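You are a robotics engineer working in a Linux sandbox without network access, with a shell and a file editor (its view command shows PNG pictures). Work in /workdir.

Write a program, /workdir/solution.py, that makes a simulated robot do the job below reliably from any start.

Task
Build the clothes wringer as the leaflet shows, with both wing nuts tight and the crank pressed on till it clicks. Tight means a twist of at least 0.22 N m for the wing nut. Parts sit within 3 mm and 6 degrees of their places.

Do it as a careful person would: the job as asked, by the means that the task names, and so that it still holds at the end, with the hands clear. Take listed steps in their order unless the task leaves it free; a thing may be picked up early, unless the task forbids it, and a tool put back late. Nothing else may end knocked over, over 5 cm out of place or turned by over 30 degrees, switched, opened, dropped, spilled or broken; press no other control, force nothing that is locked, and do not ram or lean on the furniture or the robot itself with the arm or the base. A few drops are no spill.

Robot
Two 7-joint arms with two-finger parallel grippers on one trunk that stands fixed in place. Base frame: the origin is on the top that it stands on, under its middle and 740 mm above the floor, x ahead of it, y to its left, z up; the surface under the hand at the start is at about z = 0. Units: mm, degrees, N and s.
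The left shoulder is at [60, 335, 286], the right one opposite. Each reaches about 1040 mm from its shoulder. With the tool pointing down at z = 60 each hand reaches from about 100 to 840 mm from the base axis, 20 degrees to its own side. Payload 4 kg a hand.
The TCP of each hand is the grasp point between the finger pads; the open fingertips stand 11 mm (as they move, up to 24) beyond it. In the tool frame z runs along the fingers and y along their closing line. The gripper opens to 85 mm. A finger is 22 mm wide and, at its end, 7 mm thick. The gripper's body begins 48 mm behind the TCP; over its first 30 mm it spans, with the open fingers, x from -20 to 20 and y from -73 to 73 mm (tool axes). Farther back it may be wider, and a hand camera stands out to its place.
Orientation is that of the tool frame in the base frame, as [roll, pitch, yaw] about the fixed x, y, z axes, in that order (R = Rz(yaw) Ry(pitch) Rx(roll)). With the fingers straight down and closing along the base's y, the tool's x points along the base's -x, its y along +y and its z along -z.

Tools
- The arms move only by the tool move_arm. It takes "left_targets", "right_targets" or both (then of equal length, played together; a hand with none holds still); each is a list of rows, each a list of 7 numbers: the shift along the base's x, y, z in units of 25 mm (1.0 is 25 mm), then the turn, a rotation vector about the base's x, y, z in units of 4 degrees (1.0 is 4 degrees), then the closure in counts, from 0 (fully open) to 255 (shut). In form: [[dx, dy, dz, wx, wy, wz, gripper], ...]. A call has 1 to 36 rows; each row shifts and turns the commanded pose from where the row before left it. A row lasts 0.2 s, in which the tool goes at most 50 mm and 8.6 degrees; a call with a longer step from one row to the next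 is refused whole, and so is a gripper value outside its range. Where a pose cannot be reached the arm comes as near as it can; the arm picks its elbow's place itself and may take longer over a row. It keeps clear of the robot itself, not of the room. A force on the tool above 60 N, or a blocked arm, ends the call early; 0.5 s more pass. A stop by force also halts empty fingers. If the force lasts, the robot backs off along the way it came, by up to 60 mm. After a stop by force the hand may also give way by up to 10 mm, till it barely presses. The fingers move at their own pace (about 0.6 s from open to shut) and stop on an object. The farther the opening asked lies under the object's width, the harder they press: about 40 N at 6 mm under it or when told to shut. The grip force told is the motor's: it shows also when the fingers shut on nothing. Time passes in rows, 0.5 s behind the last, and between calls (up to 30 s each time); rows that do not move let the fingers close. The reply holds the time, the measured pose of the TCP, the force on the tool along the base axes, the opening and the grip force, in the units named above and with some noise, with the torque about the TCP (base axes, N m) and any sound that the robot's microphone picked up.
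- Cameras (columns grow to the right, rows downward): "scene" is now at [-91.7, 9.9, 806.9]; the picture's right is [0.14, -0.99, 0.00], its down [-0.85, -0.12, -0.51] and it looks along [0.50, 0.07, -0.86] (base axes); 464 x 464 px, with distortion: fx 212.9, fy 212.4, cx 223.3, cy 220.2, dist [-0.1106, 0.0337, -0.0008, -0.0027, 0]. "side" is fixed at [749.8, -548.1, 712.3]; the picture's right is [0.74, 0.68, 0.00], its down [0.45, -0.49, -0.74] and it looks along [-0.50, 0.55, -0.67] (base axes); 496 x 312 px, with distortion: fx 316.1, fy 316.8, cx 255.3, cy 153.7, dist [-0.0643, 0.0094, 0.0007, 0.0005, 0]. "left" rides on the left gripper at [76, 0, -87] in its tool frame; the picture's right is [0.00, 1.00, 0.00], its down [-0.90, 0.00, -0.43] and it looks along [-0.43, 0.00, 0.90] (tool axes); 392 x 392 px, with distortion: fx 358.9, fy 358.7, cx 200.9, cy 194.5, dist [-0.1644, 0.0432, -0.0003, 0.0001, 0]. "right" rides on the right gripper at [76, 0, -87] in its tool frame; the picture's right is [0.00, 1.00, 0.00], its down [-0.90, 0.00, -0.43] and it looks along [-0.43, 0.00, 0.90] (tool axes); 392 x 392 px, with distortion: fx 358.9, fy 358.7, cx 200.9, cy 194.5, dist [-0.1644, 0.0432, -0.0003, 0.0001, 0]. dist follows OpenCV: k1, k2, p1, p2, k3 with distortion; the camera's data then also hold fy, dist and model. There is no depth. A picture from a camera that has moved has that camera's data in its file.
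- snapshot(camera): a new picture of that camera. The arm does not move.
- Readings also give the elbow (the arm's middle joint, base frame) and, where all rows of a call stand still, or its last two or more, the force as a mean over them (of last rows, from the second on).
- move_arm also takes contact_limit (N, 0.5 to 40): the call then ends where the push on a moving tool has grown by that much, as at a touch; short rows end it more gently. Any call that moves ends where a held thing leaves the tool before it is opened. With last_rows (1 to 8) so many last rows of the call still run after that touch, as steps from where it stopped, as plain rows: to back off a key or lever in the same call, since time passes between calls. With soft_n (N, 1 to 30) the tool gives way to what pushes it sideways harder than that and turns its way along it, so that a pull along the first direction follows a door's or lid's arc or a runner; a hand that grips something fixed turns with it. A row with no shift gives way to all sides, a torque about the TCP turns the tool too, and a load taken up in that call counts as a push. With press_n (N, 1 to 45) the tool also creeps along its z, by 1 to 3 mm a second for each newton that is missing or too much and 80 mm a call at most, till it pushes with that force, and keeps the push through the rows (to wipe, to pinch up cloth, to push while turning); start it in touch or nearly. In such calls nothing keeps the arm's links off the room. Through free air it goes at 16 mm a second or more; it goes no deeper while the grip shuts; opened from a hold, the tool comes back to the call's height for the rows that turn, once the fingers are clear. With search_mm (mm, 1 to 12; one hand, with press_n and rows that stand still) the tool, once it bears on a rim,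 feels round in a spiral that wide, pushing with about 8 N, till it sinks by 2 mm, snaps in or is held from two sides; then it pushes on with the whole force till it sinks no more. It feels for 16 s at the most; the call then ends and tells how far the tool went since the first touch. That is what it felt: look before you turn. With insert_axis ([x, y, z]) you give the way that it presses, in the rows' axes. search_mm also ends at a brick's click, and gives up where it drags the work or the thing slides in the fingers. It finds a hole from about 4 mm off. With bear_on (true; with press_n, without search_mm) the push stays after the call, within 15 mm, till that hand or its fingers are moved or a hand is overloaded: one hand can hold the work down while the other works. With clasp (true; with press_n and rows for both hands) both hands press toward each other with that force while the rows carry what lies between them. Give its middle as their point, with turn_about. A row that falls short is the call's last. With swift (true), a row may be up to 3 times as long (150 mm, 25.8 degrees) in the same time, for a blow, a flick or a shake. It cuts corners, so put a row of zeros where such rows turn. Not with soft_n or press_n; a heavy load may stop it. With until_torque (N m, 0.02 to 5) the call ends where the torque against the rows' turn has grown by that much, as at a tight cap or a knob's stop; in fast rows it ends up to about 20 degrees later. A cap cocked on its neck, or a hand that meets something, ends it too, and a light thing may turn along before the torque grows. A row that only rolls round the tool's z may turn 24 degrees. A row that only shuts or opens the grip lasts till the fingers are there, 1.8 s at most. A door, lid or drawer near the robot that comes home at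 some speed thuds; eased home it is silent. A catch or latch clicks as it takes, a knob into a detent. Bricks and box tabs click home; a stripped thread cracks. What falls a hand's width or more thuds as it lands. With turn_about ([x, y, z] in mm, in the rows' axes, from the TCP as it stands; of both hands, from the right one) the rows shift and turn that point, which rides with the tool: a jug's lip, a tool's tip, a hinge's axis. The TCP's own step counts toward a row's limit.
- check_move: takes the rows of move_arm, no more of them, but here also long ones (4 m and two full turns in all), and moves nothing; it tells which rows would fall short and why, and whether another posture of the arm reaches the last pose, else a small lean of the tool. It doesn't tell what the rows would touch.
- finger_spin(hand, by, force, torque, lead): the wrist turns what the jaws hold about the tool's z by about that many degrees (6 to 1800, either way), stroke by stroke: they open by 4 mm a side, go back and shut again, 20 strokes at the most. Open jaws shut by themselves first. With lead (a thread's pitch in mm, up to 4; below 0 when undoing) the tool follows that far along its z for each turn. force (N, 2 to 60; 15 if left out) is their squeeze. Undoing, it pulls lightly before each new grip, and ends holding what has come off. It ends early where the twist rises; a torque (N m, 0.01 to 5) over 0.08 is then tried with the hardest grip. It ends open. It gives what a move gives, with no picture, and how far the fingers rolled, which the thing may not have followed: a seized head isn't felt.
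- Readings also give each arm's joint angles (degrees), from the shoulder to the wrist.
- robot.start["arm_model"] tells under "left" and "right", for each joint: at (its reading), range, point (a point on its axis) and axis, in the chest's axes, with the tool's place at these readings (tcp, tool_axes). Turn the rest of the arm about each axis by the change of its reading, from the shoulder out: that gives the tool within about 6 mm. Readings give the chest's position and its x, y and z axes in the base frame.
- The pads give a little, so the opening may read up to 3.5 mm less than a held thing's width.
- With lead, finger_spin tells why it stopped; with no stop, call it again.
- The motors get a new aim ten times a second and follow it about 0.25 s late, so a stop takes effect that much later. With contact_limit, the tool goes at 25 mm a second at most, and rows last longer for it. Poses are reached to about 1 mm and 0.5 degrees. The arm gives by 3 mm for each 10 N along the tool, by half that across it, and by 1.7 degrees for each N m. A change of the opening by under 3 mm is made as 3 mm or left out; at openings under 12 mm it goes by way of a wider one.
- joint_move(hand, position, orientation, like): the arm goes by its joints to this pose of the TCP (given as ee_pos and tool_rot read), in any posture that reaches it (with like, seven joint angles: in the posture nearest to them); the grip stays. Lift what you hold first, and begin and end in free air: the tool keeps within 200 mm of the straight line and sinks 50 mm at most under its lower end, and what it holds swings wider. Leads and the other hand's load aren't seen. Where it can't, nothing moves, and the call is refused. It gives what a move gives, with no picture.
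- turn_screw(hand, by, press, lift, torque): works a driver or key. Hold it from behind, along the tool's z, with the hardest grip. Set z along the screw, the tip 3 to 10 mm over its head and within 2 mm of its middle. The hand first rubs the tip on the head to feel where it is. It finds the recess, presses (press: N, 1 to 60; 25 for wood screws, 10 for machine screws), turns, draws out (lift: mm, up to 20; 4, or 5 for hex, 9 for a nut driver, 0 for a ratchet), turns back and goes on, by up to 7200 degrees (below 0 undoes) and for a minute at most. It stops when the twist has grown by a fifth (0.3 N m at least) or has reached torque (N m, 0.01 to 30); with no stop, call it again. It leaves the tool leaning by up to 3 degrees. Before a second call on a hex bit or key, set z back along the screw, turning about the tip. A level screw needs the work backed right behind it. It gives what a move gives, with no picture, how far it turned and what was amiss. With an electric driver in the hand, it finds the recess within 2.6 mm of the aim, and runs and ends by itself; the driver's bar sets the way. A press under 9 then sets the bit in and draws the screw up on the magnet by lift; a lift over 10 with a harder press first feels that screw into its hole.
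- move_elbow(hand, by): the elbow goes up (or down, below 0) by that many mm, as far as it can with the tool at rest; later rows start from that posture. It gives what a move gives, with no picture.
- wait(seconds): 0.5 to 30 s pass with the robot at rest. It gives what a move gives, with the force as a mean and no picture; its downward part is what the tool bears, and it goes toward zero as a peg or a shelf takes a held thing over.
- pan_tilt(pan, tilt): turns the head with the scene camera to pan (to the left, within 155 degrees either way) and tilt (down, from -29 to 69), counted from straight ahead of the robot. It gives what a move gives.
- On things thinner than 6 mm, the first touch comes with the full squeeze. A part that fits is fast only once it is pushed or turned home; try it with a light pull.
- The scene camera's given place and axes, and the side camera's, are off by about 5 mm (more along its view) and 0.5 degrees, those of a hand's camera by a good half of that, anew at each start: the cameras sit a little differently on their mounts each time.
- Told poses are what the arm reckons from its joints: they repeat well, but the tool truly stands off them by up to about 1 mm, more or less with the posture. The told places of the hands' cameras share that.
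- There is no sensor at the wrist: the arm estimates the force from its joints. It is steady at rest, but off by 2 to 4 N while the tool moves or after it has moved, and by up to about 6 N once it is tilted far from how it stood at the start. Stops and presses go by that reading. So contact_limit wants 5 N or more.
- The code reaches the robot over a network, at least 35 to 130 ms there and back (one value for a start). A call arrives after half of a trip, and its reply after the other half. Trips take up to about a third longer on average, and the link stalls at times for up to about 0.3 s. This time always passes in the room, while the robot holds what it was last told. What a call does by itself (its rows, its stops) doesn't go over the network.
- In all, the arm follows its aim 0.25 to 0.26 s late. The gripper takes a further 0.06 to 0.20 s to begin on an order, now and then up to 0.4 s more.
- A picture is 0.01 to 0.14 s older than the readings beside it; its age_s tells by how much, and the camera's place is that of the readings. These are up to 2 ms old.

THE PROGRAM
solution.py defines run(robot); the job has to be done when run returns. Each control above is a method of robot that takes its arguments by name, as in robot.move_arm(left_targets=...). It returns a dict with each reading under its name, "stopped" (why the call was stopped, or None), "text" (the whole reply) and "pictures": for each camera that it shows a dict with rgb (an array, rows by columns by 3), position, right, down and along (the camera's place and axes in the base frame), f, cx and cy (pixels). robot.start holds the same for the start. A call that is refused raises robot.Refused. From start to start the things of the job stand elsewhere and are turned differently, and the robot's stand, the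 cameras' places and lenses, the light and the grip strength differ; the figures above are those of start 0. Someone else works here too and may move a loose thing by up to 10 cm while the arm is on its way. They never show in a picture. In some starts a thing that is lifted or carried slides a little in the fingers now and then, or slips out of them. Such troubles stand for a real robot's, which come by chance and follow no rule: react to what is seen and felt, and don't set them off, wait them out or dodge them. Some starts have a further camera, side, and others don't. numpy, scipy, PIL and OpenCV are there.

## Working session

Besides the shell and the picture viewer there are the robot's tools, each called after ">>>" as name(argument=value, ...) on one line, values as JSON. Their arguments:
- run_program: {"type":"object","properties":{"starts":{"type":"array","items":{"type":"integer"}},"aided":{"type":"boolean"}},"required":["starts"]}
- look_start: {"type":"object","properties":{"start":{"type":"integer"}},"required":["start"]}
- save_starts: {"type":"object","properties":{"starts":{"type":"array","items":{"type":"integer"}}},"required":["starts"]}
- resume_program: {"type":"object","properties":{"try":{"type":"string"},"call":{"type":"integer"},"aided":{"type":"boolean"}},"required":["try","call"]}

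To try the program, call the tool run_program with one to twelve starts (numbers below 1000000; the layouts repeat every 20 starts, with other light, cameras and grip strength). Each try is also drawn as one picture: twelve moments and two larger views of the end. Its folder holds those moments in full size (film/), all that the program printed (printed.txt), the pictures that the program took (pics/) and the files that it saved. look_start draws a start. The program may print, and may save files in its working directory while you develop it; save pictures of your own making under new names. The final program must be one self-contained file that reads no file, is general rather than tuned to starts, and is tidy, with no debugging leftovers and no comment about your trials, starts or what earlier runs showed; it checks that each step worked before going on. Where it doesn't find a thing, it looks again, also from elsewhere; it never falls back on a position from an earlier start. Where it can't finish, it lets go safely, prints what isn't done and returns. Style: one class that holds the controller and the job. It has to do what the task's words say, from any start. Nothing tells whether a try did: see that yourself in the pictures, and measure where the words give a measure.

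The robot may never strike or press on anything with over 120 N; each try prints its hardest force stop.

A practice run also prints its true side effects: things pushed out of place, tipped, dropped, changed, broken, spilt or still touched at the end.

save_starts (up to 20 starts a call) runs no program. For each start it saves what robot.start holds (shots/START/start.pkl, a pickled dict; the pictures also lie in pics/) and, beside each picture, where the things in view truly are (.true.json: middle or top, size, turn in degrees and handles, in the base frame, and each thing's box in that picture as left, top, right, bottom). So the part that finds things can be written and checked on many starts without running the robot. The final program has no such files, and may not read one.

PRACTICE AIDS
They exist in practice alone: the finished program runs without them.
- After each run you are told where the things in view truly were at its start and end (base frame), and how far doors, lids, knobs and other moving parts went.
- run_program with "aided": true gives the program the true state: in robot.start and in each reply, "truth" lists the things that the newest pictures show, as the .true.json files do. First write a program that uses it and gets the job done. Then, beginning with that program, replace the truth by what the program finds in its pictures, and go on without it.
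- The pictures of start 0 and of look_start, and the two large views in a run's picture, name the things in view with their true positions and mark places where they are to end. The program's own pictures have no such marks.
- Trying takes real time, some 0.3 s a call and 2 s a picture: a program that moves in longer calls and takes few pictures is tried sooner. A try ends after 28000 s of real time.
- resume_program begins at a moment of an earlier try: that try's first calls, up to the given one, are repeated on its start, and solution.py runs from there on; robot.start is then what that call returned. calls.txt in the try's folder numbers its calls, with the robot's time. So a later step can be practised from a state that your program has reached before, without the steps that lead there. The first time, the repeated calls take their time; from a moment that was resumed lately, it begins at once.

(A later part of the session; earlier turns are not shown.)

View /tmp/m.png

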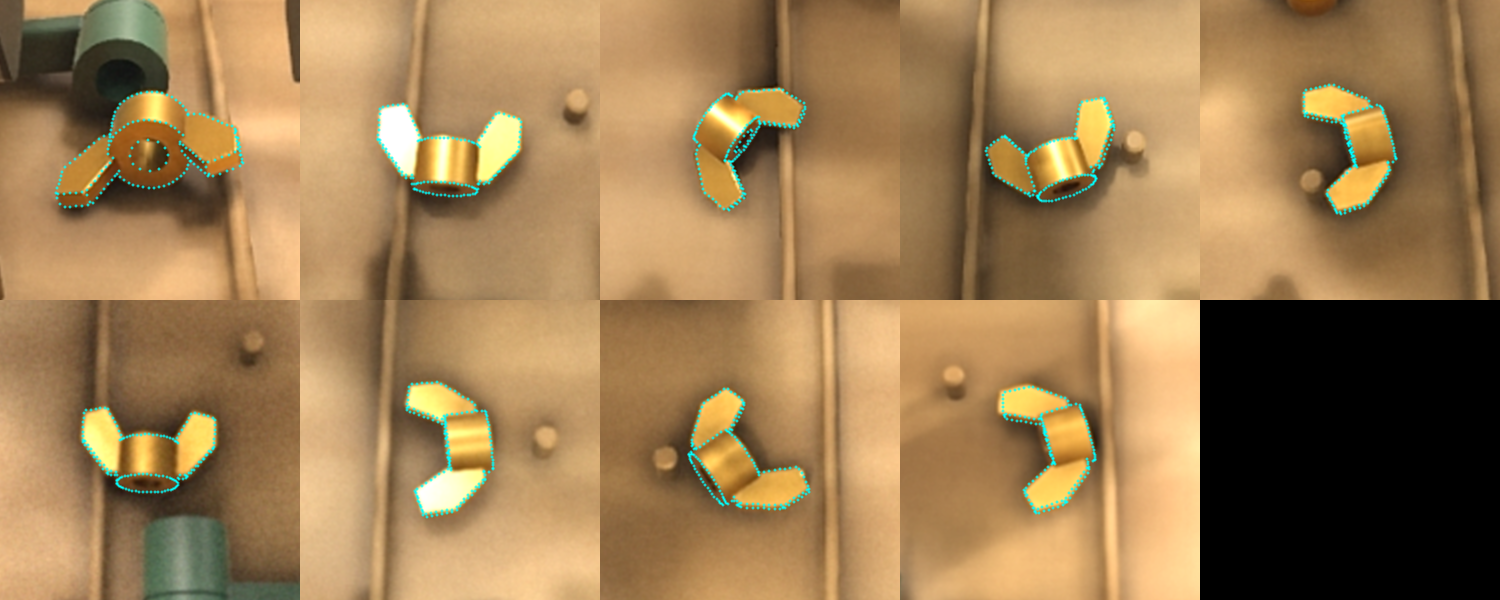

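```bash
cd /workdir && wc -l src/* && cat mk.sh ex.sh dg.sh lg.sh
```

```text
   69 src/0_dev.py
  116 src/1_geo.py
  247 src/2_parts.py
  246 src/3_vis.py
  601 src/4_ctl.py
   91 src/exp1.py
   19 src/exp2.py
  109 src/exp3.py
   16 src/exp4.py
   34 src/exp5.py
 1548 total
#!/bin/bash
# dev build: mk.sh [resume state file]
cd /workdir/src; (cat 1_geo.py; if [ -n "$1" ]; then echo "RESUME='$1'"; else echo "RESUME=None"; fi; cat 0_dev.py 2_parts.py 3_vis.py 4_ctl.py) > ../solution.py; cd ..; python3 -c "import solution"
#!/bin/bash
# experiment build: ex.sh state.pkl expN.py
cd /workdir; ./mk.sh "$1"; cat src/$2 >> solution.py; python3 -c "import solution"
#!/bin/bash
# digest of a log: no plain calls
grep -v '^#' runs/$1/log.txt | sed 's/np.float64//g; s/array//g; s/\(\.[0-9][0-9]\)[0-9]*/\1/g' | cut -c1-${2:-230}
#!/bin/bash
# compact log
sed 's/np.float64//g; s/array//g; s/\(\.[0-9][0-9]\)[0-9]*/\1/g; s/ j \[[^]]*\]//; s/(right hand)//; s/(left hand)//' runs/$1/log.txt | grep -v snap | cut -c1-${2:-170}
```

```bash
cd /workdir && cat src/1_geo* src/0_dev* src/2_parts*
```

```text
"""Builds the clothes wringer with two arms and their hand cameras."""
from contextlib import suppress
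from functools import cache
from itertools import product
from types import SimpleNamespace

import cv2
import numpy as np
from scipy.spatial import ConvexHull
from scipy.spatial.transform import Rotation

X, Y, Z = np.eye(3)


# ---------------------------------------------------------------- poses (4 x 4, mm and degrees)

def shift(x=0.0, y=0.0, z=0.0):
    pose = np.eye(4)
    pose[:3, 3] = x, y, z
    return pose


def turn(axis, angle=1.0):
    pose = np.eye(4)
    pose[:3, :3] = Rotation.from_rotvec(np.multiply(axis, angle), degrees=True).as_matrix()
    return pose


def nudge(six):
    """Pose from a shift and a rotation vector."""
    return shift(*six[:3]) @ turn(six[3:])


def about(pose, six):
    """The pose shifted and turned about its own origin, along the base's axes."""
    return shift(*(pose[:3, 3] + six[:3])) @ turn(six[3:]) @ shift(*-pose[:3, 3]) @ pose


def six_of(pose):
    return np.r_[pose[:3, 3], Rotation.from_matrix(pose[:3, :3]).as_rotvec(degrees=True)]


def inv(pose):
    return np.linalg.inv(pose)


def apply(pose, points):
    return np.asarray(points, float) @ pose[:3, :3].T + pose[:3, 3]


def norm(v):
    return np.linalg.norm(v, axis=-1)


def heading(v):
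    return np.degrees(np.arctan2(v[1], v[0]))


def level(pose):
    """The pose with its z axis upright."""
    return shift(*pose[:3, 3]) @ turn(Z, heading(pose[:3, 0]))


def wrap(angle, period=360.0):
    return (angle + period / 2) % period - period / 2


# ---------------------------------------------------------------- shapes made of convex solids

def box(x, y, z):
    return np.array([(a, b, c) for a in x for b in y for c in z], float)


def lathe(axis, profile, at=(0, 0, 0), sides=24):
    """Round solid about a coordinate axis; the profile lists (place on the axis, radius)."""
    angle = np.arange(sides) * 2 * np.pi / sides
    rings = [np.c_[np.full(sides, s), r * np.cos(angle), r * np.sin(angle)] for s, r in profile]
    return np.roll(np.vstack(rings), axis, axis=1) + at


def slab(axis, span, outline):
    """A convex outline in the other two coordinates, drawn out along a coordinate axis."""
    return np.array([np.insert(np.array(p, float), axis, s) for s in span for p in outline])


def mirrored(solids, *signs):
    return list(solids) + [s * sign for sign in signs for s in solids]


def depth_in(planes, points):
    """How far the points lie inside the deepest solid (negative outside)."""
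    return np.max([-(points @ p[:, :3].T + p[:, 3]).max(-1) for p in planes], axis=0)


def make_shape(solids, spacing=2.5):
    """Bounding planes of the solids and sample points on their edges."""
    planes, samples = [], []
    for corners in solids:
        hull = ConvexHull(corners)
        normal = hull.equations[:, :3]
        planes.append(np.unique(hull.equations.round(5), axis=0))
        for i, neighbours in enumerate(hull.neighbors):
            for k, j in enumerate(neighbours):
                if j > i and normal[i] @ normal[j] < 0.9999:
                    a, b = corners[np.delete(hull.simplices[i], k)]
                    count = max(1, round(norm(b - a) / spacing))
                    for t in (np.arange(count) + 0.5) / count:
                        samples.append(np.r_[a + t * (b - a), (b - a) / norm(b - a), normal[i], normal[j]])
    point, tangent, face_a, face_b = np.split(np.array(samples), 4, axis=1)
    sharp = (face_a * face_b).sum(1) < 0.85
    angle = (np.arange(12) + 0.5)[:, None, None] * np.pi / 6
    ring = point + 0.2 * (np.cos(angle) * face_a + np.sin(angle) * np.cross(tangent, face_a))
    filled = (depth_in(planes, ring) > 0).sum(0)
    keep = (filled < 12) & ~(sharp & (filled == 6))
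    return SimpleNamespace(planes=planes, point=point[keep], tangent=tangent[keep], face_a=face_a[keep],
                           face_b=face_b[keep], sharp=sharp[keep], corners=np.vstack(solids))
import pickle as _pk, time as _t, os as _os
np.set_printoptions(precision=2, suppress=True, linewidth=200)
def log(*a):
    with open('log.txt', 'a') as f: f.write(' '.join(' '.join(map(str,a)).split()).replace('[ ','[')+'\n')
class Spy:
    """numbers the calls, logs them and keeps the truth"""
    def __init__(s, r, n=0):
        s.r = r; s.start = r.start; s.Refused = r.Refused; s.n = n; s.truth = r.start.get('truth'); s.t0=_t.time(); s.quiet=False
    def __getattr__(s, name):
        def f(**k):
            s.n += 1
            o = getattr(s.r, name)(**k)
            if name == 'snapshot':
                s.truth = o.get('truth'); s.pic = o['pictures'][k['camera']]
                log(f'#{s.n} snap', k['camera'])
            elif name == 'check_move': log(f'#{s.n} check', o['text'])
            else:
                h = k.get('hand') or ('left' if 'left_targets' in k else 'right')
                opt = {a: b for a, b in k.items() if 'targets' not in a and a != 'hand'}
                extra = [l for l in o['text'].split('\n') if l and not l.startswith(('time','left_','right_','chest','head','left joints','right joints','stopped')) and name!='move_elbow']
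                log(f"#{s.n} t{o['time']:.0f}/{_t.time()-s.t0:.0f} {name if name!='move_arm' else len(k[h+'_targets'])} {h[0]}", opt or '', np.array(o[h+'_ee_pos']), np.array(o[h+'_tool_rot']), 'F', np.array(o.get(h+'_mean force', o[h+'_contact_force'])), 'T', np.array(o[h+'_torque']), 'o', o[h+'_opening'], o[h+'_grip_force'], 'j', np.round(o[h+'_joint angles']).astype(int)[2:], (o['stopped'] or '')[:110], extra or '')
            return o
        return f
def overlay(view, items, tag, others=(), scale=2):
    im = cv2.resize(view.rgb.clip(0, 255).astype(np.uint8), None, fx=scale, fy=scale, interpolation=cv2.INTER_CUBIC)
    for i, (shape, pose) in enumerate(items):
        for q in seen_edges(view, shape, pose, items[:i] + items[i+1:] + list(others))[1]:
            cv2.circle(im, tuple(int(round(x)) for x in (q + 0.5) * scale - 0.5), 1, (0, 255, 255) if i else (255, 0, 255), -1)
    cv2.imwrite(tag + '.jpg', im[::-1, ::-1, ::-1])
    _pk.dump(dict(rgb=view.rgb.astype(np.uint8), tool=view.tool, camera=view.camera, focal=view.focal, centre=view.centre, dist=view.dist, poses=[p for _, p in items],
                  opening=_W.reading('opening'), table=_W.table[_W.hand], truth=_W.robot.truth, frame=_W.frames.get(_W.hand), nbuilt=len(_W.built), hand=_W.hand), open(tag + '.pkl', 'wb'))
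def keep(w, tag):
    d = {k: v for k, v in vars(w).items() if k not in ('robot', 'state', 'todo', 'built', 'loose', 'fixtures')}
    d['done'] = len(w.built); d['leaflet'] = [p for _, p in w.fixtures[len(ROBOT):]]
    d['loose'] = [(t.name, t.pose, [r is t.rest for r in t.part.rests].index(True), t.middle) for t in w.loose]
    _pk.dump(d, open(f'state_{w.robot.n}.pkl', 'wb')); log('==== KEEP', tag, w.robot.n)
def restore(w, path):
    d = _pk.load(open(path, 'rb')); n = d.pop('done')
    w.todo = STEPS[n:]; w.built = [(s.part, s.seat) for s in STEPS[:n]]; w.fixtures = ROBOT + [(LEAFLET, p) for p in d.pop('leaflet')]
    w.loose = [SimpleNamespace(name=a, part=PARTS[a], pose=p, rest=PARTS[a].rests[r], middle=m) for a, p, r, m in d.pop('loose')]
    vars(w).update(d); w.robot.n = int(path.split('_')[-1][:-4])
def truly(w, name, pose):
    ts = [t for t in (w.robot.truth or []) if t['name'].replace('wringer ', '') in ([name] if name else PARTS) and (name or 'frame' not in t['name'])]
    if not ts: return ''
    t = min(ts, key=lambda t: norm((true_pose(t) - pose)[:3, 3]))
    return f"TRUE {t['centre']} y{t['yaw']} t{t['tilt']} d{pose[:3, :3].T @ (true_pose(t) - pose)[:3, 3]}"
def dev_run(robot):
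    global _W
    import traceback
    robot = Spy(robot)
    if RESUME:
        w = _W = Wringer.__new__(Wringer); w.robot = robot; restore(w, RESUME)
        w.state = robot.r.wait(seconds=0.5); robot.n += 1
    else: w = _W = Wringer(robot)
    try: w.build()
    except Exception: log(traceback.format_exc()); print(traceback.format_exc())
    log('END', w.state['time'])
def true_pose(t):
    n = t['name']; P = shift(*t['centre']) @ turn(Z, t['yaw'])
    if n == 'wringer frame': return P @ shift(z=-101)
    if n == 'drip pan': return P @ shift(z=-11)
    if 'block' in n: return P
    if n == 'crank roller': return P @ turn(Z, 90) @ shift(x=-18)
    if n == 'top roller': return P @ turn(Z, 90)
    if n == 'leaf spring': return P @ shift(z=-9)
    if n == 'top bar': return P @ shift(z=-8)
    if n == 'wing nut': return P @ turn(X, t['tilt']) @ shift(z=-11.5)
    if n == 'wringer crank': return P @ turn(Z, -90) @ turn(X, 90) @ shift(-35, 0, 24)
    return P


# ---------------------------------------------------------------- the wringer's parts and the hand

HALF_TURN = turn(Z, 180)
DOWN = np.diag([-1.0, 1.0, -1.0, 1.0])
SIDE = {"left": 1, "right": -1}
UPRIGHT, STUD_Y, FRAME_TOP, STUD_TOP = 95.0, 18.0, 165.8, 202.0
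OUTLINE_POINTS = 233


def frame_solids():
    cheek = slab(0, (88.4, 101.6), [(6.85, 11.5), (37.3, 11.5), (27.9, FRAME_TOP), (9.45, FRAME_TOP), (6.85, 160.8)])
    sill = box((88.4, 101.6), (-6.85, 6.85), (11.5, 44))
    stud = lathe(2, [(FRAME_TOP, 3.8), (STUD_TOP, 3.8)], (UPRIGHT, STUD_Y, 0))
    return [box((-122, 122), (-55, 55), (2, 11.5))] + mirrored([cheek, cheek * [1, -1, 1], sill, stud], [-1, -1, 1])


def pan_solids():
    walls = [box((-69.6, 69.6), (27.5, 28.8), (0, 22)), box((73.3, 74.6), (-23.8, 23.8), (0, 22))]
    return [box((-74, 74), (-28.2, 28.2), (0, 1.8))] + mirrored(walls, [-1, -1, 1])


def block_solids(half):
    flange = box((8.15, 12.6), (-12.8, 12.8), (-half, half))
    return [box((-8.15, 8.15), (-6, 6), (-half, half))] + mirrored([flange], [-1, 1, 1])


ROLLER = [lathe(0, [(-79.7, 18.5), (-78.2, 20), (78.2, 20), (79.7, 18.5)], sides=32)]


def shaft(end):
    return lathe(0, [(-110, 5), (end, 5)])


def spring_solids():
    def leaf(a, b, half):
        return slab(1, (-half, half), [a, b, (b[0], b[1] + 3.5), (a[0], a[1] + 3.5)])
    arm = [leaf((18, 13.6), (50.5, 8.4), 13), leaf((50.5, 8.4), (84.8, 0.5), 13), leaf((84.8, 0), (106, 0), 5.6)]
    return [leaf((-18, 13.6), (18, 13.6), 13)] + mirrored(arm, [-1, 1, 1])


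def bar_solids():
    hole_rim = lathe(2, [(15, 4.65), (16.3, 4.65)], (UPRIGHT, STUD_Y, 0), 16)
    return [box((-110, 110), (-29, 29), (0, 16))] + mirrored([hole_rim], [-1, -1, 1])


def nut_solids():
    wing = slab(1, (-1.8, 1.8), [(7.2, 2.6), (11.5, 2.6), (19.5, 12.2), (19.9, 21.1), (12.9, 22.7), (7.2, 12)])
    bore_rim = lathe(2, [(11, 4.3), (12.3, 4.3)], sides=12)
    return [lathe(2, [(0, 9), (12, 9)]), bore_rim] + mirrored([wing], [-1, 1, 1])


def crank_solids():
    handle = lathe(0, [(24.5, 6.8), (32.4, 10.1), (63, 12.3), (69.5, 7.75)], (0, 0, -47.3))
    return [lathe(0, [(0, 11.7), (24.5, 11.7)]), box((16.4, 24.5), (-6.5, 6.5), (-53.7, -9)), handle]


def tip_reach(opening):
    """How far the fingertips stand beyond the TCP."""
    return np.sqrt(57.15 ** 2 - (opening / 2 - 5.2) ** 2) - 32.4


def pad_solids(opening):
    tip = tip_reach(opening)
    outline = [(-10.9, tip - 37.3), (10.9, tip - 37.3), (10.9, tip - 3.3), (8.1, tip), (-8.1, tip), (-10.9, tip - 3.3)]
    return mirrored([slab(1, (opening / 2, opening / 2 + 6.6), outline)], [1, -1, 1])


def finger_solids(opening):
    tip, inner = tip_reach(opening), opening / 2
    links = np.vstack([box((-13.5, 13.5), (inner, inner + 14), [tip - 37]),
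                       box((-20, 20), (inner, max(inner + 31, 62)), [-48])])
    return mirrored([box((-11, 11), (inner, inner + 7.5), (tip - 37, tip)), links], [1, -1, 1])


@cache
def hand_shape(opening):
    return make_shape(finger_solids(opening) + [
        box((-20, 20), (-73, 73), (-78, -48)), lathe(2, [(-90, 38), (-170, 46), (-350, 50)], sides=12),
        box((-53, -30), (-25, 25), (-118, -78)), box((66, 102), (-25, 25), (-115, -80)),
        box((0, 84), (-45, 45), (-160, -110))], 6)


@cache
def finger_shape(opening):
    """The fingers with a margin, as they hide things from the hand's camera."""
    return make_shape([solid + np.sign(solid - solid.mean(0)) * [1, 0.5, 1] for solid in finger_solids(opening)], 50)


def gap(a, pose_a, b, pose_b):
    """About how far apart two shapes are, up to 30; negative where they overlap."""
    between = inv(pose_a) @ pose_b
    nearest = 30.0
    for shape, points in ((a, apply(between, b.point)), (b, apply(inv(between), a.point))):
        points = points[np.all((points > shape.corners.min(0) - 30) & (points < shape.corners.max(0) + 30), axis=1)]
        if len(points):
            nearest = min(nearest, -depth_in(shape.planes, points).max())
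    return nearest


def make_rest(shape, body, up):
    """A way to lie on a level top, with points on and around the body that are weighted for matching its outline."""
    pose = np.eye(4)
    pose[:3, :3] = Rotation.align_vectors([Z], [up])[0].as_matrix()
    pose[2, 3] = -apply(pose, shape.corners)[:, 2].min()
    corners = apply(pose, np.vstack(body))
    low, high = corners.min(0), corners.max(0)
    margin = 4 + 0.04 * norm(high - low)
    lattice = np.arange(OUTLINE_POINTS)[:, None] * [1, 144, 0] / OUTLINE_POINTS % 1
    spots = (low - margin + lattice * (high - low + 2 * margin)) * [1, 1, 0]
    columns = spots[:, None] + np.arange(high[2], 0, -1.0)[:, None] * Z
    filled = depth_in(shape.planes[:len(body)], apply(inv(pose), columns)) > -0.3
    points, on = columns[np.arange(OUTLINE_POINTS), filled.argmax(1)], filled.any(1)
    points[~on, 2] = np.median(points[on, 2])
    return SimpleNamespace(pose=pose, points=points, on=on, radius=norm((high - low)[:2]) / 2,
                           middle=points[on].mean(0))


def make_part(body, colours, ups=(Z,), trim=(), spacing=2.5):
    """A shape with the tints of its body (see tint) and the directions that can point up when it lies loose."""
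    part = make_shape([*body, *trim], spacing)
    part.colours = np.array(colours)
    part.rests = [make_rest(part, body, up) for up in ups]
    return part


WOOD = np.array([(0.0, 0.0, 0.1), (0.05, -0.08, -0.4)])
PAPER = [(-0.14, 0.2, 0.25), (-0.14, 0.2, -0.2)]
GREEN = [(-0.42, 0.12, -0.25)]
BRASS = [(0.08, -0.47, -0.1), (0.0, -0.35, 0.45), (-0.17, -0.12, 0.75), (-0.21, 0.22, 0.8)]
PARTS = {
    "frame": make_part(frame_solids(), GREEN),
    "drip pan": make_part(pan_solids(), [(-0.18, 0.25, 0.0), (-0.18, 0.27, 0.55)]),
    "bearing block": make_part(block_solids(11), BRASS, (Z, X, Y), spacing=1.5),
    "crank roller": make_part(ROLLER, [(-0.14, 0.13, 0.5)], trim=[shaft(146), lathe(0, [(122.3, 9), (126.3, 9)])]),
    "top roller": make_part(ROLLER, [(0.42, 0.07, -0.3)], trim=[shaft(110)]),
    "pressure block": make_part(block_solids(14), [(0.11, 0.07, -0.6), (0.05, 0.15, -0.25)], (Z, X, Y), spacing=1.5),
    "leaf spring": make_part(spring_solids(), [(-0.25, 0.38, -0.45)]),
    "top bar": make_part(bar_solids(), [(0.16, -0.13, -0.05), (0.1, 0.03, 0.25)]),
    "wing nut": make_part(nut_solids(), BRASS, (Z, Y), spacing=1.5),
    "crank": make_part(crank_solids()[:2], GREEN, [(0.09, side, 0.055) for side in (1, -1)], crank_solids()[2:], 1.5),
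}
FRAME = PARTS["frame"]
STUD = make_shape([lathe(2, [(0, 3.8), (20, 3.8)])], 1.0)
SPIGOT = make_shape([lathe(0, [(122.3, 9), (126.3, 9)]), lathe(0, [(126.3, 5), (146, 5)])], 1.0)
LEAFLET = make_shape([slab(1, (-215, 215), [(-5, 0), (192, 0), (134, 268)])], 10)
ROBOT = [(make_shape([box((-30, 45), (-30, 30), (0, 800))], 10), shift()),
         *[(make_shape([lathe(2, [(0, 48), (300, 48)], sides=12)], 10), shift(60, y)) for y in (335, -335)],
         (make_shape([box((-300, 900), (-900, 900), (-100, 0))], 200), shift())]


# ---------------------------------------------------------------- the steps of the leaflet

def make_holds(width, yaws, depth, offsets=(0,), leans=(10, 20, 0, -10, -20), squeeze=8, lying=shift()):
    """Tool poses in a part's own frame, with the fingertips at a depth and at an offset toward the camera.
    A positive lean makes the camera look more steeply down. The first offset and lean are the best."""
    return [SimpleNamespace(
        tool=lying @ turn(Z, yaw) @ shift(-offset, 0, depth) @ DOWN @ turn(Y, lean) @ shift(z=-tip_reach(width)),
        width=width, squeeze=squeeze, cost=abs(offset - offsets[0]) / 150 + abs(lean - leans[0]) / 100)
        for yaw, offset, lean in product(yaws, offsets, leans)]


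def make_step(name, seat, holds, catch, turns=(shift(), HALF_TURN), lifts=(0,), axis=Z, guide=None,
              ways=(shift(),), play=(1.5, 1.5, 1.5, 1, 1, 1)):
    """A part and its seat in the frame. It goes in along the axis with one of the turns, and the fit gets close at
    the distance catch. lifts are heights from which it may slide home by itself; guide is a (shape, place in the
    frame) to aim by. Once in, it is looked for at each of the ways from its seat, give or take the play."""
    return SimpleNamespace(name=name, part=PARTS[name], seat=seat, holds=holds, catch=catch, turns=turns,
                           lifts=lifts, axis=axis, guide=guide, ways=ways, play=play)


ENDS, SIDES = (0, 180), (90, 270)
AXLE = shift(z=72.4)
NUT_SEAT, NUT_THREAD, NUT_FORK = 182.0, 8.0, 22.0
ROLLER_HOLDS = make_holds(40, ENDS, -9, (20, 12, 4, -4, -12, -20, -28))
NUT_HOLDS = make_holds(40, SIDES, 5, leans=(0, 10, -10, 20, -20))
HUB_HOLD = make_holds(24, [180], -3, [-5], [-34])[0]
CRANK_HOLDS = [hold for side in (90, -90)
               for hold in make_holds(24, [180], -3, [-5], (-34, -30, -38), lying=turn(X, side))]
TIPPING_HOLDS = {"wing nut": [hold for sign in (1, -1)
                              for hold in make_holds(40, SIDES, 16, [2.5 * sign], [60 * sign, 75 * sign, 90 * sign])],
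                 "bearing block": make_holds(26, ENDS + SIDES, 0, leans=(45, -45)),
                 "pressure block": make_holds(26, ENDS + SIDES, 0, leans=(45, -45))}
STEPS = [
    make_step("drip pan", shift(z=15), make_holds(58, ENDS, 10, range(12, -33, -4), squeeze=3), 5),
    *[make_step("bearing block", shift(x, 0, 56), make_holds(26, SIDES, 2, (0, 4, -4)), 121, lifts=range(24, 90, 4))
      for x in (UPRIGHT, -UPRIGHT)],
    make_step("crank roller", AXLE, ROLLER_HOLDS, 17, [shift()]),
    make_step("top roller", shift(z=112.3), ROLLER_HOLDS, 59),
    *[make_step("pressure block", shift(x, 0, 131.5), make_holds(26, SIDES, 5, (0, 4, -4)), 49)
      for x in (UPRIGHT, -UPRIGHT)],
    make_step("leaf spring", shift(z=145.5), make_holds(26, ENDS, 5, (10, 0, -10)), 21),
    make_step("top bar", shift(z=166), make_holds(58, ENDS, 5, (15, 5), (20, 10, 0, -10)), 36),
    *[make_step("wing nut", shift(*stud, NUT_SEAT + NUT_THREAD), NUT_HOLDS, 12, [turn(Z, a) for a in range(0, 360, 20)],
                guide=(STUD, shift(*stud, NUT_SEAT)), play=(0.5, 0.5, 2, 0.3, 0.3, 8),
                ways=[shift(z=z) @ turn(Z, a) for z in (-1, -6) for a in range(0, 180, 20)])
      for stud in ((UPRIGHT, STUD_Y), (-UPRIGHT, -STUD_Y))],
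    make_step("crank", AXLE @ shift(126.3), CRANK_HOLDS, 20,
              [turn(X, side + roll) for roll in (0, 15, -15, 30, -30) for side in (90, -90)], axis=X,
              guide=(SPIGOT, AXLE), play=(1.5, 1.5, 0.3, 6, 6, 0.5), ways=[turn(X, a) for a in range(-120, 121, 10)]),
]
POKES = [(0, 0), (1, 0), (-1, 0), (0, 1), (0, -1), (2, 0), (-2, 0), (1.2, 1.2), (-1.2, -1.2), (1.2, -1.2),
         (-1.2, 1.2), (0, 2), (0, -2), (3, 0), (-3, 0)]


# ---------------------------------------------------------------- the arms' reach

def lean_of(pose):
    """Rotation vector that leans a tool from pointing straight down to this pose."""
    axis = np.cross(-Z, pose[:3, 2])
    return axis / max(norm(axis), 1e-9) * np.degrees(np.arctan2(norm(axis), -pose[2, 2]))


def yaw_of(pose):
    return heading((turn(-lean_of(pose)) @ pose @ DOWN)[:3, 0])


def tool_at(point, yaw, lean=(0, 0, 0)):
    return shift(*point) @ turn(lean) @ turn(Z, yaw) @ DOWN


def overhead(point, yaw):
    """The tool pose at which the hand's camera is at the point and looks straight down."""
    return tool_at(point, yaw) @ turn(Y, 25) @ shift(-76, 0, 87)


def wrist_from_shoulder(hand, pose):
    return apply(pose, [0, 0, -310]) - [60, 332 * SIDE[hand], 286]


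def easy_yaw(hand, pose):
    """The yaw at which the last joint is near the middle of its range."""
    return heading(wrist_from_shoulder(hand, pose)) + 175 * SIDE[hand]


def strain(hand, pose):
    """How awkward a pose is for the arm: about 1 where a joint reaches its end."""
    wrist = wrist_from_shoulder(hand, pose)
    span = norm(wrist)
    if not 250 < span < 705:
        return 10.0
    out = np.r_[wrist[:2], 0] / norm(wrist[:2])
    pitch = np.arcsin(wrist[2] / span) - np.arccos((span ** 2 + 314 ** 2 - 421 ** 2) / (2 * span * 314))
    bend = np.degrees(np.arccos((np.cos(pitch) * out + np.sin(pitch) * Z) @ pose[:3, 2]))
    roll = abs(wrap(yaw_of(pose) - easy_yaw(hand, pose)))
    return (roll / 200) ** 6 + (bend / 115) ** 16 + (235 / span) ** 10 + (span / 720) ** 12
```

```bash
cd /workdir && cat src/3_vis*
```

```text
# ---------------------------------------------------------------- pictures and fitting shapes to them

def camera_of(picture):
    camera = np.eye(4)
    camera[:3] = np.c_[picture["right"], picture["down"], picture["along"], picture["position"]]
    return camera


def make_view(picture, tool, mount, opening, table):
    """A hand camera's picture, with the poses of the tool and the camera; table is the table's tint."""
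    rgb = picture["rgb"].astype(np.float32)
    tone = cv2.GaussianBlur(rgb / 255, (0, 0), 0.7)
    view = SimpleNamespace(
        rgb=rgb, tool=tool, camera=tool @ mount, blockers=[(finger_shape(round(opening)), tool)],
        tint=tint(255 * tone) - table, fingers=np.zeros(rgb.shape[:2], np.float32),
        slopes=[cv2.Scharr(tone, cv2.CV_32F, *order, scale=1 / 32) for order in ((1, 0), (0, 1))],
        level=cv2.GaussianBlur(norm(tone), (0, 0), 3) + 0.25 * np.median(norm(tone)),
        focal=np.array([picture["f"], picture.get("fy", picture["f"])]),
        centre=np.array([picture["cx"], picture["cy"]]), dist=np.array(picture.get("dist", np.zeros(5)), float))
    for solid in finger_solids(opening):
        pixels = project(view, apply(tool, solid[:, None] * 0.5 + solid * 0.5).reshape(-1, 3))
        cv2.fillConvexPoly(view.fingers, cv2.convexHull(pixels.astype(np.int32)), 1.0)
    return view


def project(view, points, camera=None):
    """Pixels of base-frame points; points outside the field of view land far outside the picture."""
    local = apply(inv(view.camera if camera is None else camera), points)
    flat = local[..., :2] / np.maximum(local[..., 2:], 1.0)
    x, y = flat[..., 0], flat[..., 1]
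    k1, k2, p1, p2, k3 = view.dist
    r2 = np.minimum(x * x + y * y, 1.2)
    bent = flat * (1 + r2 * (k1 + r2 * (k2 + r2 * k3)))[..., None]
    bent += np.stack([2 * p1 * x * y + p2 * (r2 + 2 * x * x), p1 * (r2 + 2 * y * y) + 2 * p2 * x * y], -1)
    return np.clip(bent * view.focal + view.centre, -3000, 3000)


def at_height(view, pixels, z):
    """Where the rays of these pixels meet the level z."""
    matrix = np.array([[view.focal[0], 0, view.centre[0]], [0, view.focal[1], view.centre[1]], [0, 0, 1]])
    flat = cv2.undistortPoints(np.array(pixels, float).reshape(-1, 1, 2), matrix, view.dist)[:, 0]
    rays = np.c_[flat, np.ones(len(flat))] @ view.camera[:3, :3].T
    return view.camera[:3, 3] + rays * (z - view.camera[2, 3]) / np.minimum(rays[:, 2:], -0.05)


def in_picture(view, pixels, margin=3):
    return np.all((pixels > margin) & (pixels < np.array(view.rgb.shape[1::-1]) - 1 - margin), axis=-1)


def sample(image, pixels):
    pixels = pixels.astype(np.float32)
    return cv2.remap(image, pixels[..., 0], pixels[..., 1], cv2.INTER_LINEAR, borderMode=cv2.BORDER_REPLICATE)


def hidden(shape, pose, points, eye):
    """Which of the base-frame points the shape hides from the eye."""
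    back = inv(pose)
    points, eye = apply(back, points), apply(back, eye)
    result = np.zeros(len(points), bool)
    for planes in shape.planes:
        near = points @ planes[:, :3].T + planes[:, 3] + 0.15
        rise = planes[:, :3] @ eye + planes[:, 3] + 0.15 - near
        cross = -near / np.where(np.abs(rise) < 1e-9, 1e-9, rise)
        result |= np.where(rise < 0, cross, 0).max(1).clip(0) < np.where(rise >= 0, cross, 1).min(1).clip(None, 1)
    return result


def in_sight(view, points, others):
    """Which of the points are in the picture and hidden neither by the fingers nor by the other things."""
    seen = in_picture(view, project(view, points))
    for shape, pose in [*view.blockers, *others]:
        seen[seen] = ~hidden(shape, pose, points[seen], view.camera[:3, 3])
    return seen


def seen_edges(view, shape, pose, others=()):
    """Edge points of the shape that the view shows: own-frame points, their pixels and normals in the picture."""
    sight = apply(inv(pose), view.camera[:3, 3]) - shape.point
    front_a, front_b = (sight * shape.face_a).sum(1) > 0, (sight * shape.face_b).sum(1) > 0
    index = np.flatnonzero((front_a != front_b) | (front_a & shape.sharp))
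    index = index[in_sight(view, apply(pose, shape.point[index]), [(shape, pose), *others])]
    points = shape.point[index]
    pixels = project(view, apply(pose, points))
    along = project(view, apply(pose, points + shape.tangent[index])) - pixels
    keep = norm(along) > 0.25 * view.focal[0] / norm(sight[index])
    return points[keep], pixels[keep], (along[:, ::-1] * [1, -1] / norm(along)[:, None].clip(1e-6))[keep]


def edge_strength(view, pixels, normals):
    """Colour change across the given normals, less the change along the edge."""
    right, down = (sample(slope, pixels) for slope in view.slopes)
    nx, ny = normals[..., :1], normals[..., 1:]
    return (norm(right * nx + down * ny) - 0.7 * norm(down * nx - right * ny)).clip(0)


def nearest_edges(view, pixels, normals, reach):
    """Distance along each normal to the picture's best edge within reach, and a weight for it."""
    steps = np.arange(-reach - 1, reach + 1.01, 0.5)
    strength = edge_strength(view, pixels[:, None] + steps[:, None] * normals[:, None], normals[:, None])
    strength /= sample(view.level, pixels[:, None])
    before, middle, after = strength[:, :-2], strength[:, 1:-1], strength[:, 2:]
    merit = np.where((middle >= before) & (middle > after), middle / (middle + 0.02), 0)
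    best = (merit * np.exp(-0.5 * (steps[1:-1] / (0.8 * reach)) ** 2)).argmax(1)
    before, middle, after, merit = (a[np.arange(len(best)), best] for a in (before, middle, after, merit))
    fraction = 0.5 * (before - after) / np.minimum(before - 2 * middle + after, -1e-6)
    return steps[1:-1][best] + 0.5 * fraction.clip(-1, 1), merit ** 2


def fit(scene, slack, start=None, reaches=(8, 6, 4, 3, 2, 2)):
    """Finds the numbers for which scene(numbers), a list of (view, camera pose, shape, pose, other things),
    lies on the pictures' edges. slack is how far each number may be from zero."""
    slack = np.array(slack, float)
    numbers = np.zeros(len(slack)) if start is None else np.array(start, float)
    for reach in reaches:
        marks = []
        for view, camera, shape, pose, others in scene(numbers):
            view.camera = camera
            points, pixels, normals = seen_edges(view, shape, pose, others)
            offset, weight = nearest_edges(view, pixels, normals, reach) if len(points) else (np.zeros(0),) * 2
            marks.append((points, pixels + offset[:, None] * normals, normals, weight))

        def misses(values):
            return np.concatenate([((project(view, apply(pose, points), camera) - found) * normals).sum(1)
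                                   for (view, camera, _, pose, _), (points, found, normals, _)
                                   in zip(scene(values), marks)])

        weight = np.concatenate([mark[3] for mark in marks])
        miss = misses(numbers)
        slope = np.stack([(misses(numbers + 0.01 * unit) - miss) / 0.01 for unit in np.eye(len(slack))], 1)
        step = np.zeros(len(slack))
        for _ in range(5):
            trust = 0.25 * weight / (1 + ((miss + slope @ step) / (0.3 * reach)) ** 2)
            step = -np.linalg.solve(slope.T @ (slope * trust[:, None]) + np.diag(slack ** -2.0),
                                    slope.T @ (miss * trust) + numbers / slack ** 2)
        numbers = numbers + step
    return numbers


def agreement(view, shape, pose, others=()):
    """Share of the shape's visible edge points that lie on an edge of the picture."""
    _, pixels, normals = seen_edges(view, shape, pose, others)
    if len(pixels) < 8:
        return 0.0
    offset, weight = nearest_edges(view, pixels, normals, 2)
    return float(np.mean((np.abs(offset) < 1.2) & (weight > 0.15)))


def tint(rgb):
    """Logarithms of red over green, of blue over green and of green."""
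    red, green, blue = np.moveaxis(np.log(rgb + 4), -1, 0)
    return np.stack([red - green, blue - green, green], -1)


def likeness(view, colours):
    """For each pixel, how surely it has one of these tints, which are counted from the table's."""
    def near(anchors):
        return np.max([np.exp(-0.5 * (((view.tint - a) / (0.06, 0.08, 0.35)) ** 2).sum(-1)) for a in anchors], axis=0)
    wanted = near(colours)
    return (wanted / (wanted + near(WOOD) + 0.03)).astype(np.float32)


def outline_match(view, like, rest, points):
    """How well the likeness fills the outline and stays out of its surroundings; points are rows of rest.points."""
    pixels = project(view, points)
    seen = in_picture(view, pixels) & (sample(view.fingers, pixels) < 0.5)
    value = sample(like, pixels) * seen
    on, off = rest.on, ~rest.on
    return (value[:, on].sum(1) / np.maximum(seen[:, on].sum(1), 0.8 * on.sum())
            - 0.7 * value[:, off].sum(1) / np.maximum(seen[:, off].sum(1), 1))


def refine(views, shape, pose, slack, others=(), reaches=(8, 6, 4, 3, 2, 2)):
    """The pose near the given one that fits the pictures best."""
    return about(pose, fit(lambda n: [(v, v.camera, shape, about(pose, n), others) for v in views], slack, reaches=reaches))


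def guesses(view, like, rest, pixel):
    """The poses near a pixel at which the outline matches best: for each fitting turn one, or a row of three."""
    centre = at_height(view, [pixel], rest.middle[2] + 3)[0]
    steps = np.linspace(-1, 1, 5 if rest.radius < 60 else 9) * (2 + 0.15 * rest.radius)
    shifts = np.array([centre + (a, b, 0) for a in steps for b in steps])
    yaws = np.linspace(0, 360, int(24 + 0.4 * rest.radius) // 2 * 2, endpoint=False)
    turned = [turn(Z, yaw) @ shift(*-rest.middle) for yaw in yaws]
    points = np.array([apply(t, rest.points) for t in turned])[:, None] + shifts[:, None]
    match = outline_match(view, like, rest, points.reshape(-1, OUTLINE_POINTS, 3)).reshape(len(yaws), -1)
    best = match.max(1)
    peaks = np.flatnonzero((best >= np.roll(best, 1)) & (best > np.roll(best, -1)))
    return [(best[i], shift(*shifts[match[i].argmax()]) @ turned[i] @ rest.pose @ shift(along), rest)
            for i in peaks[np.argsort(-best[peaks])][:5] for along in ((0,) if rest.radius < 60 else (0, -8, 8))]


def search(view, name, others):
    """Sightings of a part that lies loose and wholly in view; others are the things that are known to be there."""
    part = PARTS[name]
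    like = likeness(view, part.colours) * (view.fingers < 0.5)
    size = 0.55 * part.rests[0].radius * view.focal[0] / view.camera[2, 3]
    mass = cv2.GaussianBlur(cv2.resize(like, None, fx=0.5, fy=0.5, interpolation=cv2.INTER_AREA), (0, 0), size / 2)
    rows, columns = np.nonzero((mass == cv2.dilate(mass, np.ones((9, 9)))) & (mass > 0.05))
    pixels = 2 * np.c_[columns, rows][np.argsort(-mass[rows, columns])] + 0.5
    sightings = []
    for pixel in pixels[in_sight(view, at_height(view, pixels, 20), others)][:10] if len(pixels) else ():
        options = [guess for rest in part.rests for guess in guesses(view, like, rest, pixel)]
        for match, pose, rest in options:
            if match > max(0.25, *(0.6 * option[0] for option in options)):
                pose = refine([view], part, pose, [4, 4, 1, 0.3, 0.3, 8], reaches=(6, 4, 3, 2, 2))
                points = apply(pose @ inv(rest.pose), rest.points)
                score = agreement(view, part, pose, others) + 0.6 * outline_match(view, like, rest, points[None])[0]
                if in_sight(view, points[rest.on], others).mean() > 0.85:
                    sightings.append(SimpleNamespace(
                        name=name, part=part, pose=pose, rest=rest, middle=points[rest.on].mean(0),
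                        score=score + 0.1 * (len(part.rests) > 1 and pose[2, 2] > 0.9)))
    return sorted(sightings, key=lambda sighting: -sighting.score)


def find_leaflet(views):
    """The leaflet's stand as a list of one obstacle: a wide pale face whose foot is turned to the robot."""
    grid = np.stack(np.meshgrid(np.arange(100, 700, 4.0), np.arange(-700, 700, 4.0), 0, indexing="ij"), -1)[:, :, 0]
    pale = np.full(grid.shape[:2], np.nan, np.float32)
    for view in views:
        pixels = project(view, grid)
        seen = in_picture(view, pixels) & (sample(view.fingers, pixels) < 0.5)
        pale[seen] = np.fmax(pale, sample(likeness(view, PAPER), pixels))[seen]
    band = cv2.blur(np.nan_to_num(pale, nan=0.4), (105, 5))
    rise = band[5:] - 0.7 * band[:-5]
    row, column = np.unravel_index(rise.argmax(), rise.shape)
    return [(LEAFLET, shift(*grid[row + 2, column]))] if rise.max() > 0.5 else []


def in_hand(view, part, held, others=()):
    """The part's pose in the tool's frame, near the given one: it can sink and turn between the pads."""
    axes = shift(z=15) @ turn(Y, np.degrees(np.arctan2(-view.tool[2, 0], -view.tool[2, 2])))

    def moved(six):
        return axes @ nudge(six) @ inv(axes) @ held
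    return moved(fit(lambda six: [(view, view.camera, part, view.tool @ moved(six), others)], [0.8, 0.3, 3, 0.3, 2, 0.4],
                     reaches=(12, 10, 8, 6, 4, 3, 2, 2)))


def colour_share(view, part, pose, others):
    """How much of the part's top, as far as it would show at this pose, has the part's colour."""
    rest = max(part.rests, key=lambda rest: rest.pose[2, :3] @ pose[2, :3])
    points = apply(pose @ inv(rest.pose), rest.points[rest.on])
    points = points[in_sight(view, points, others)]
    return sample(likeness(view, part.colours), project(view, points[None])).mean() if len(points) else 0.0
```

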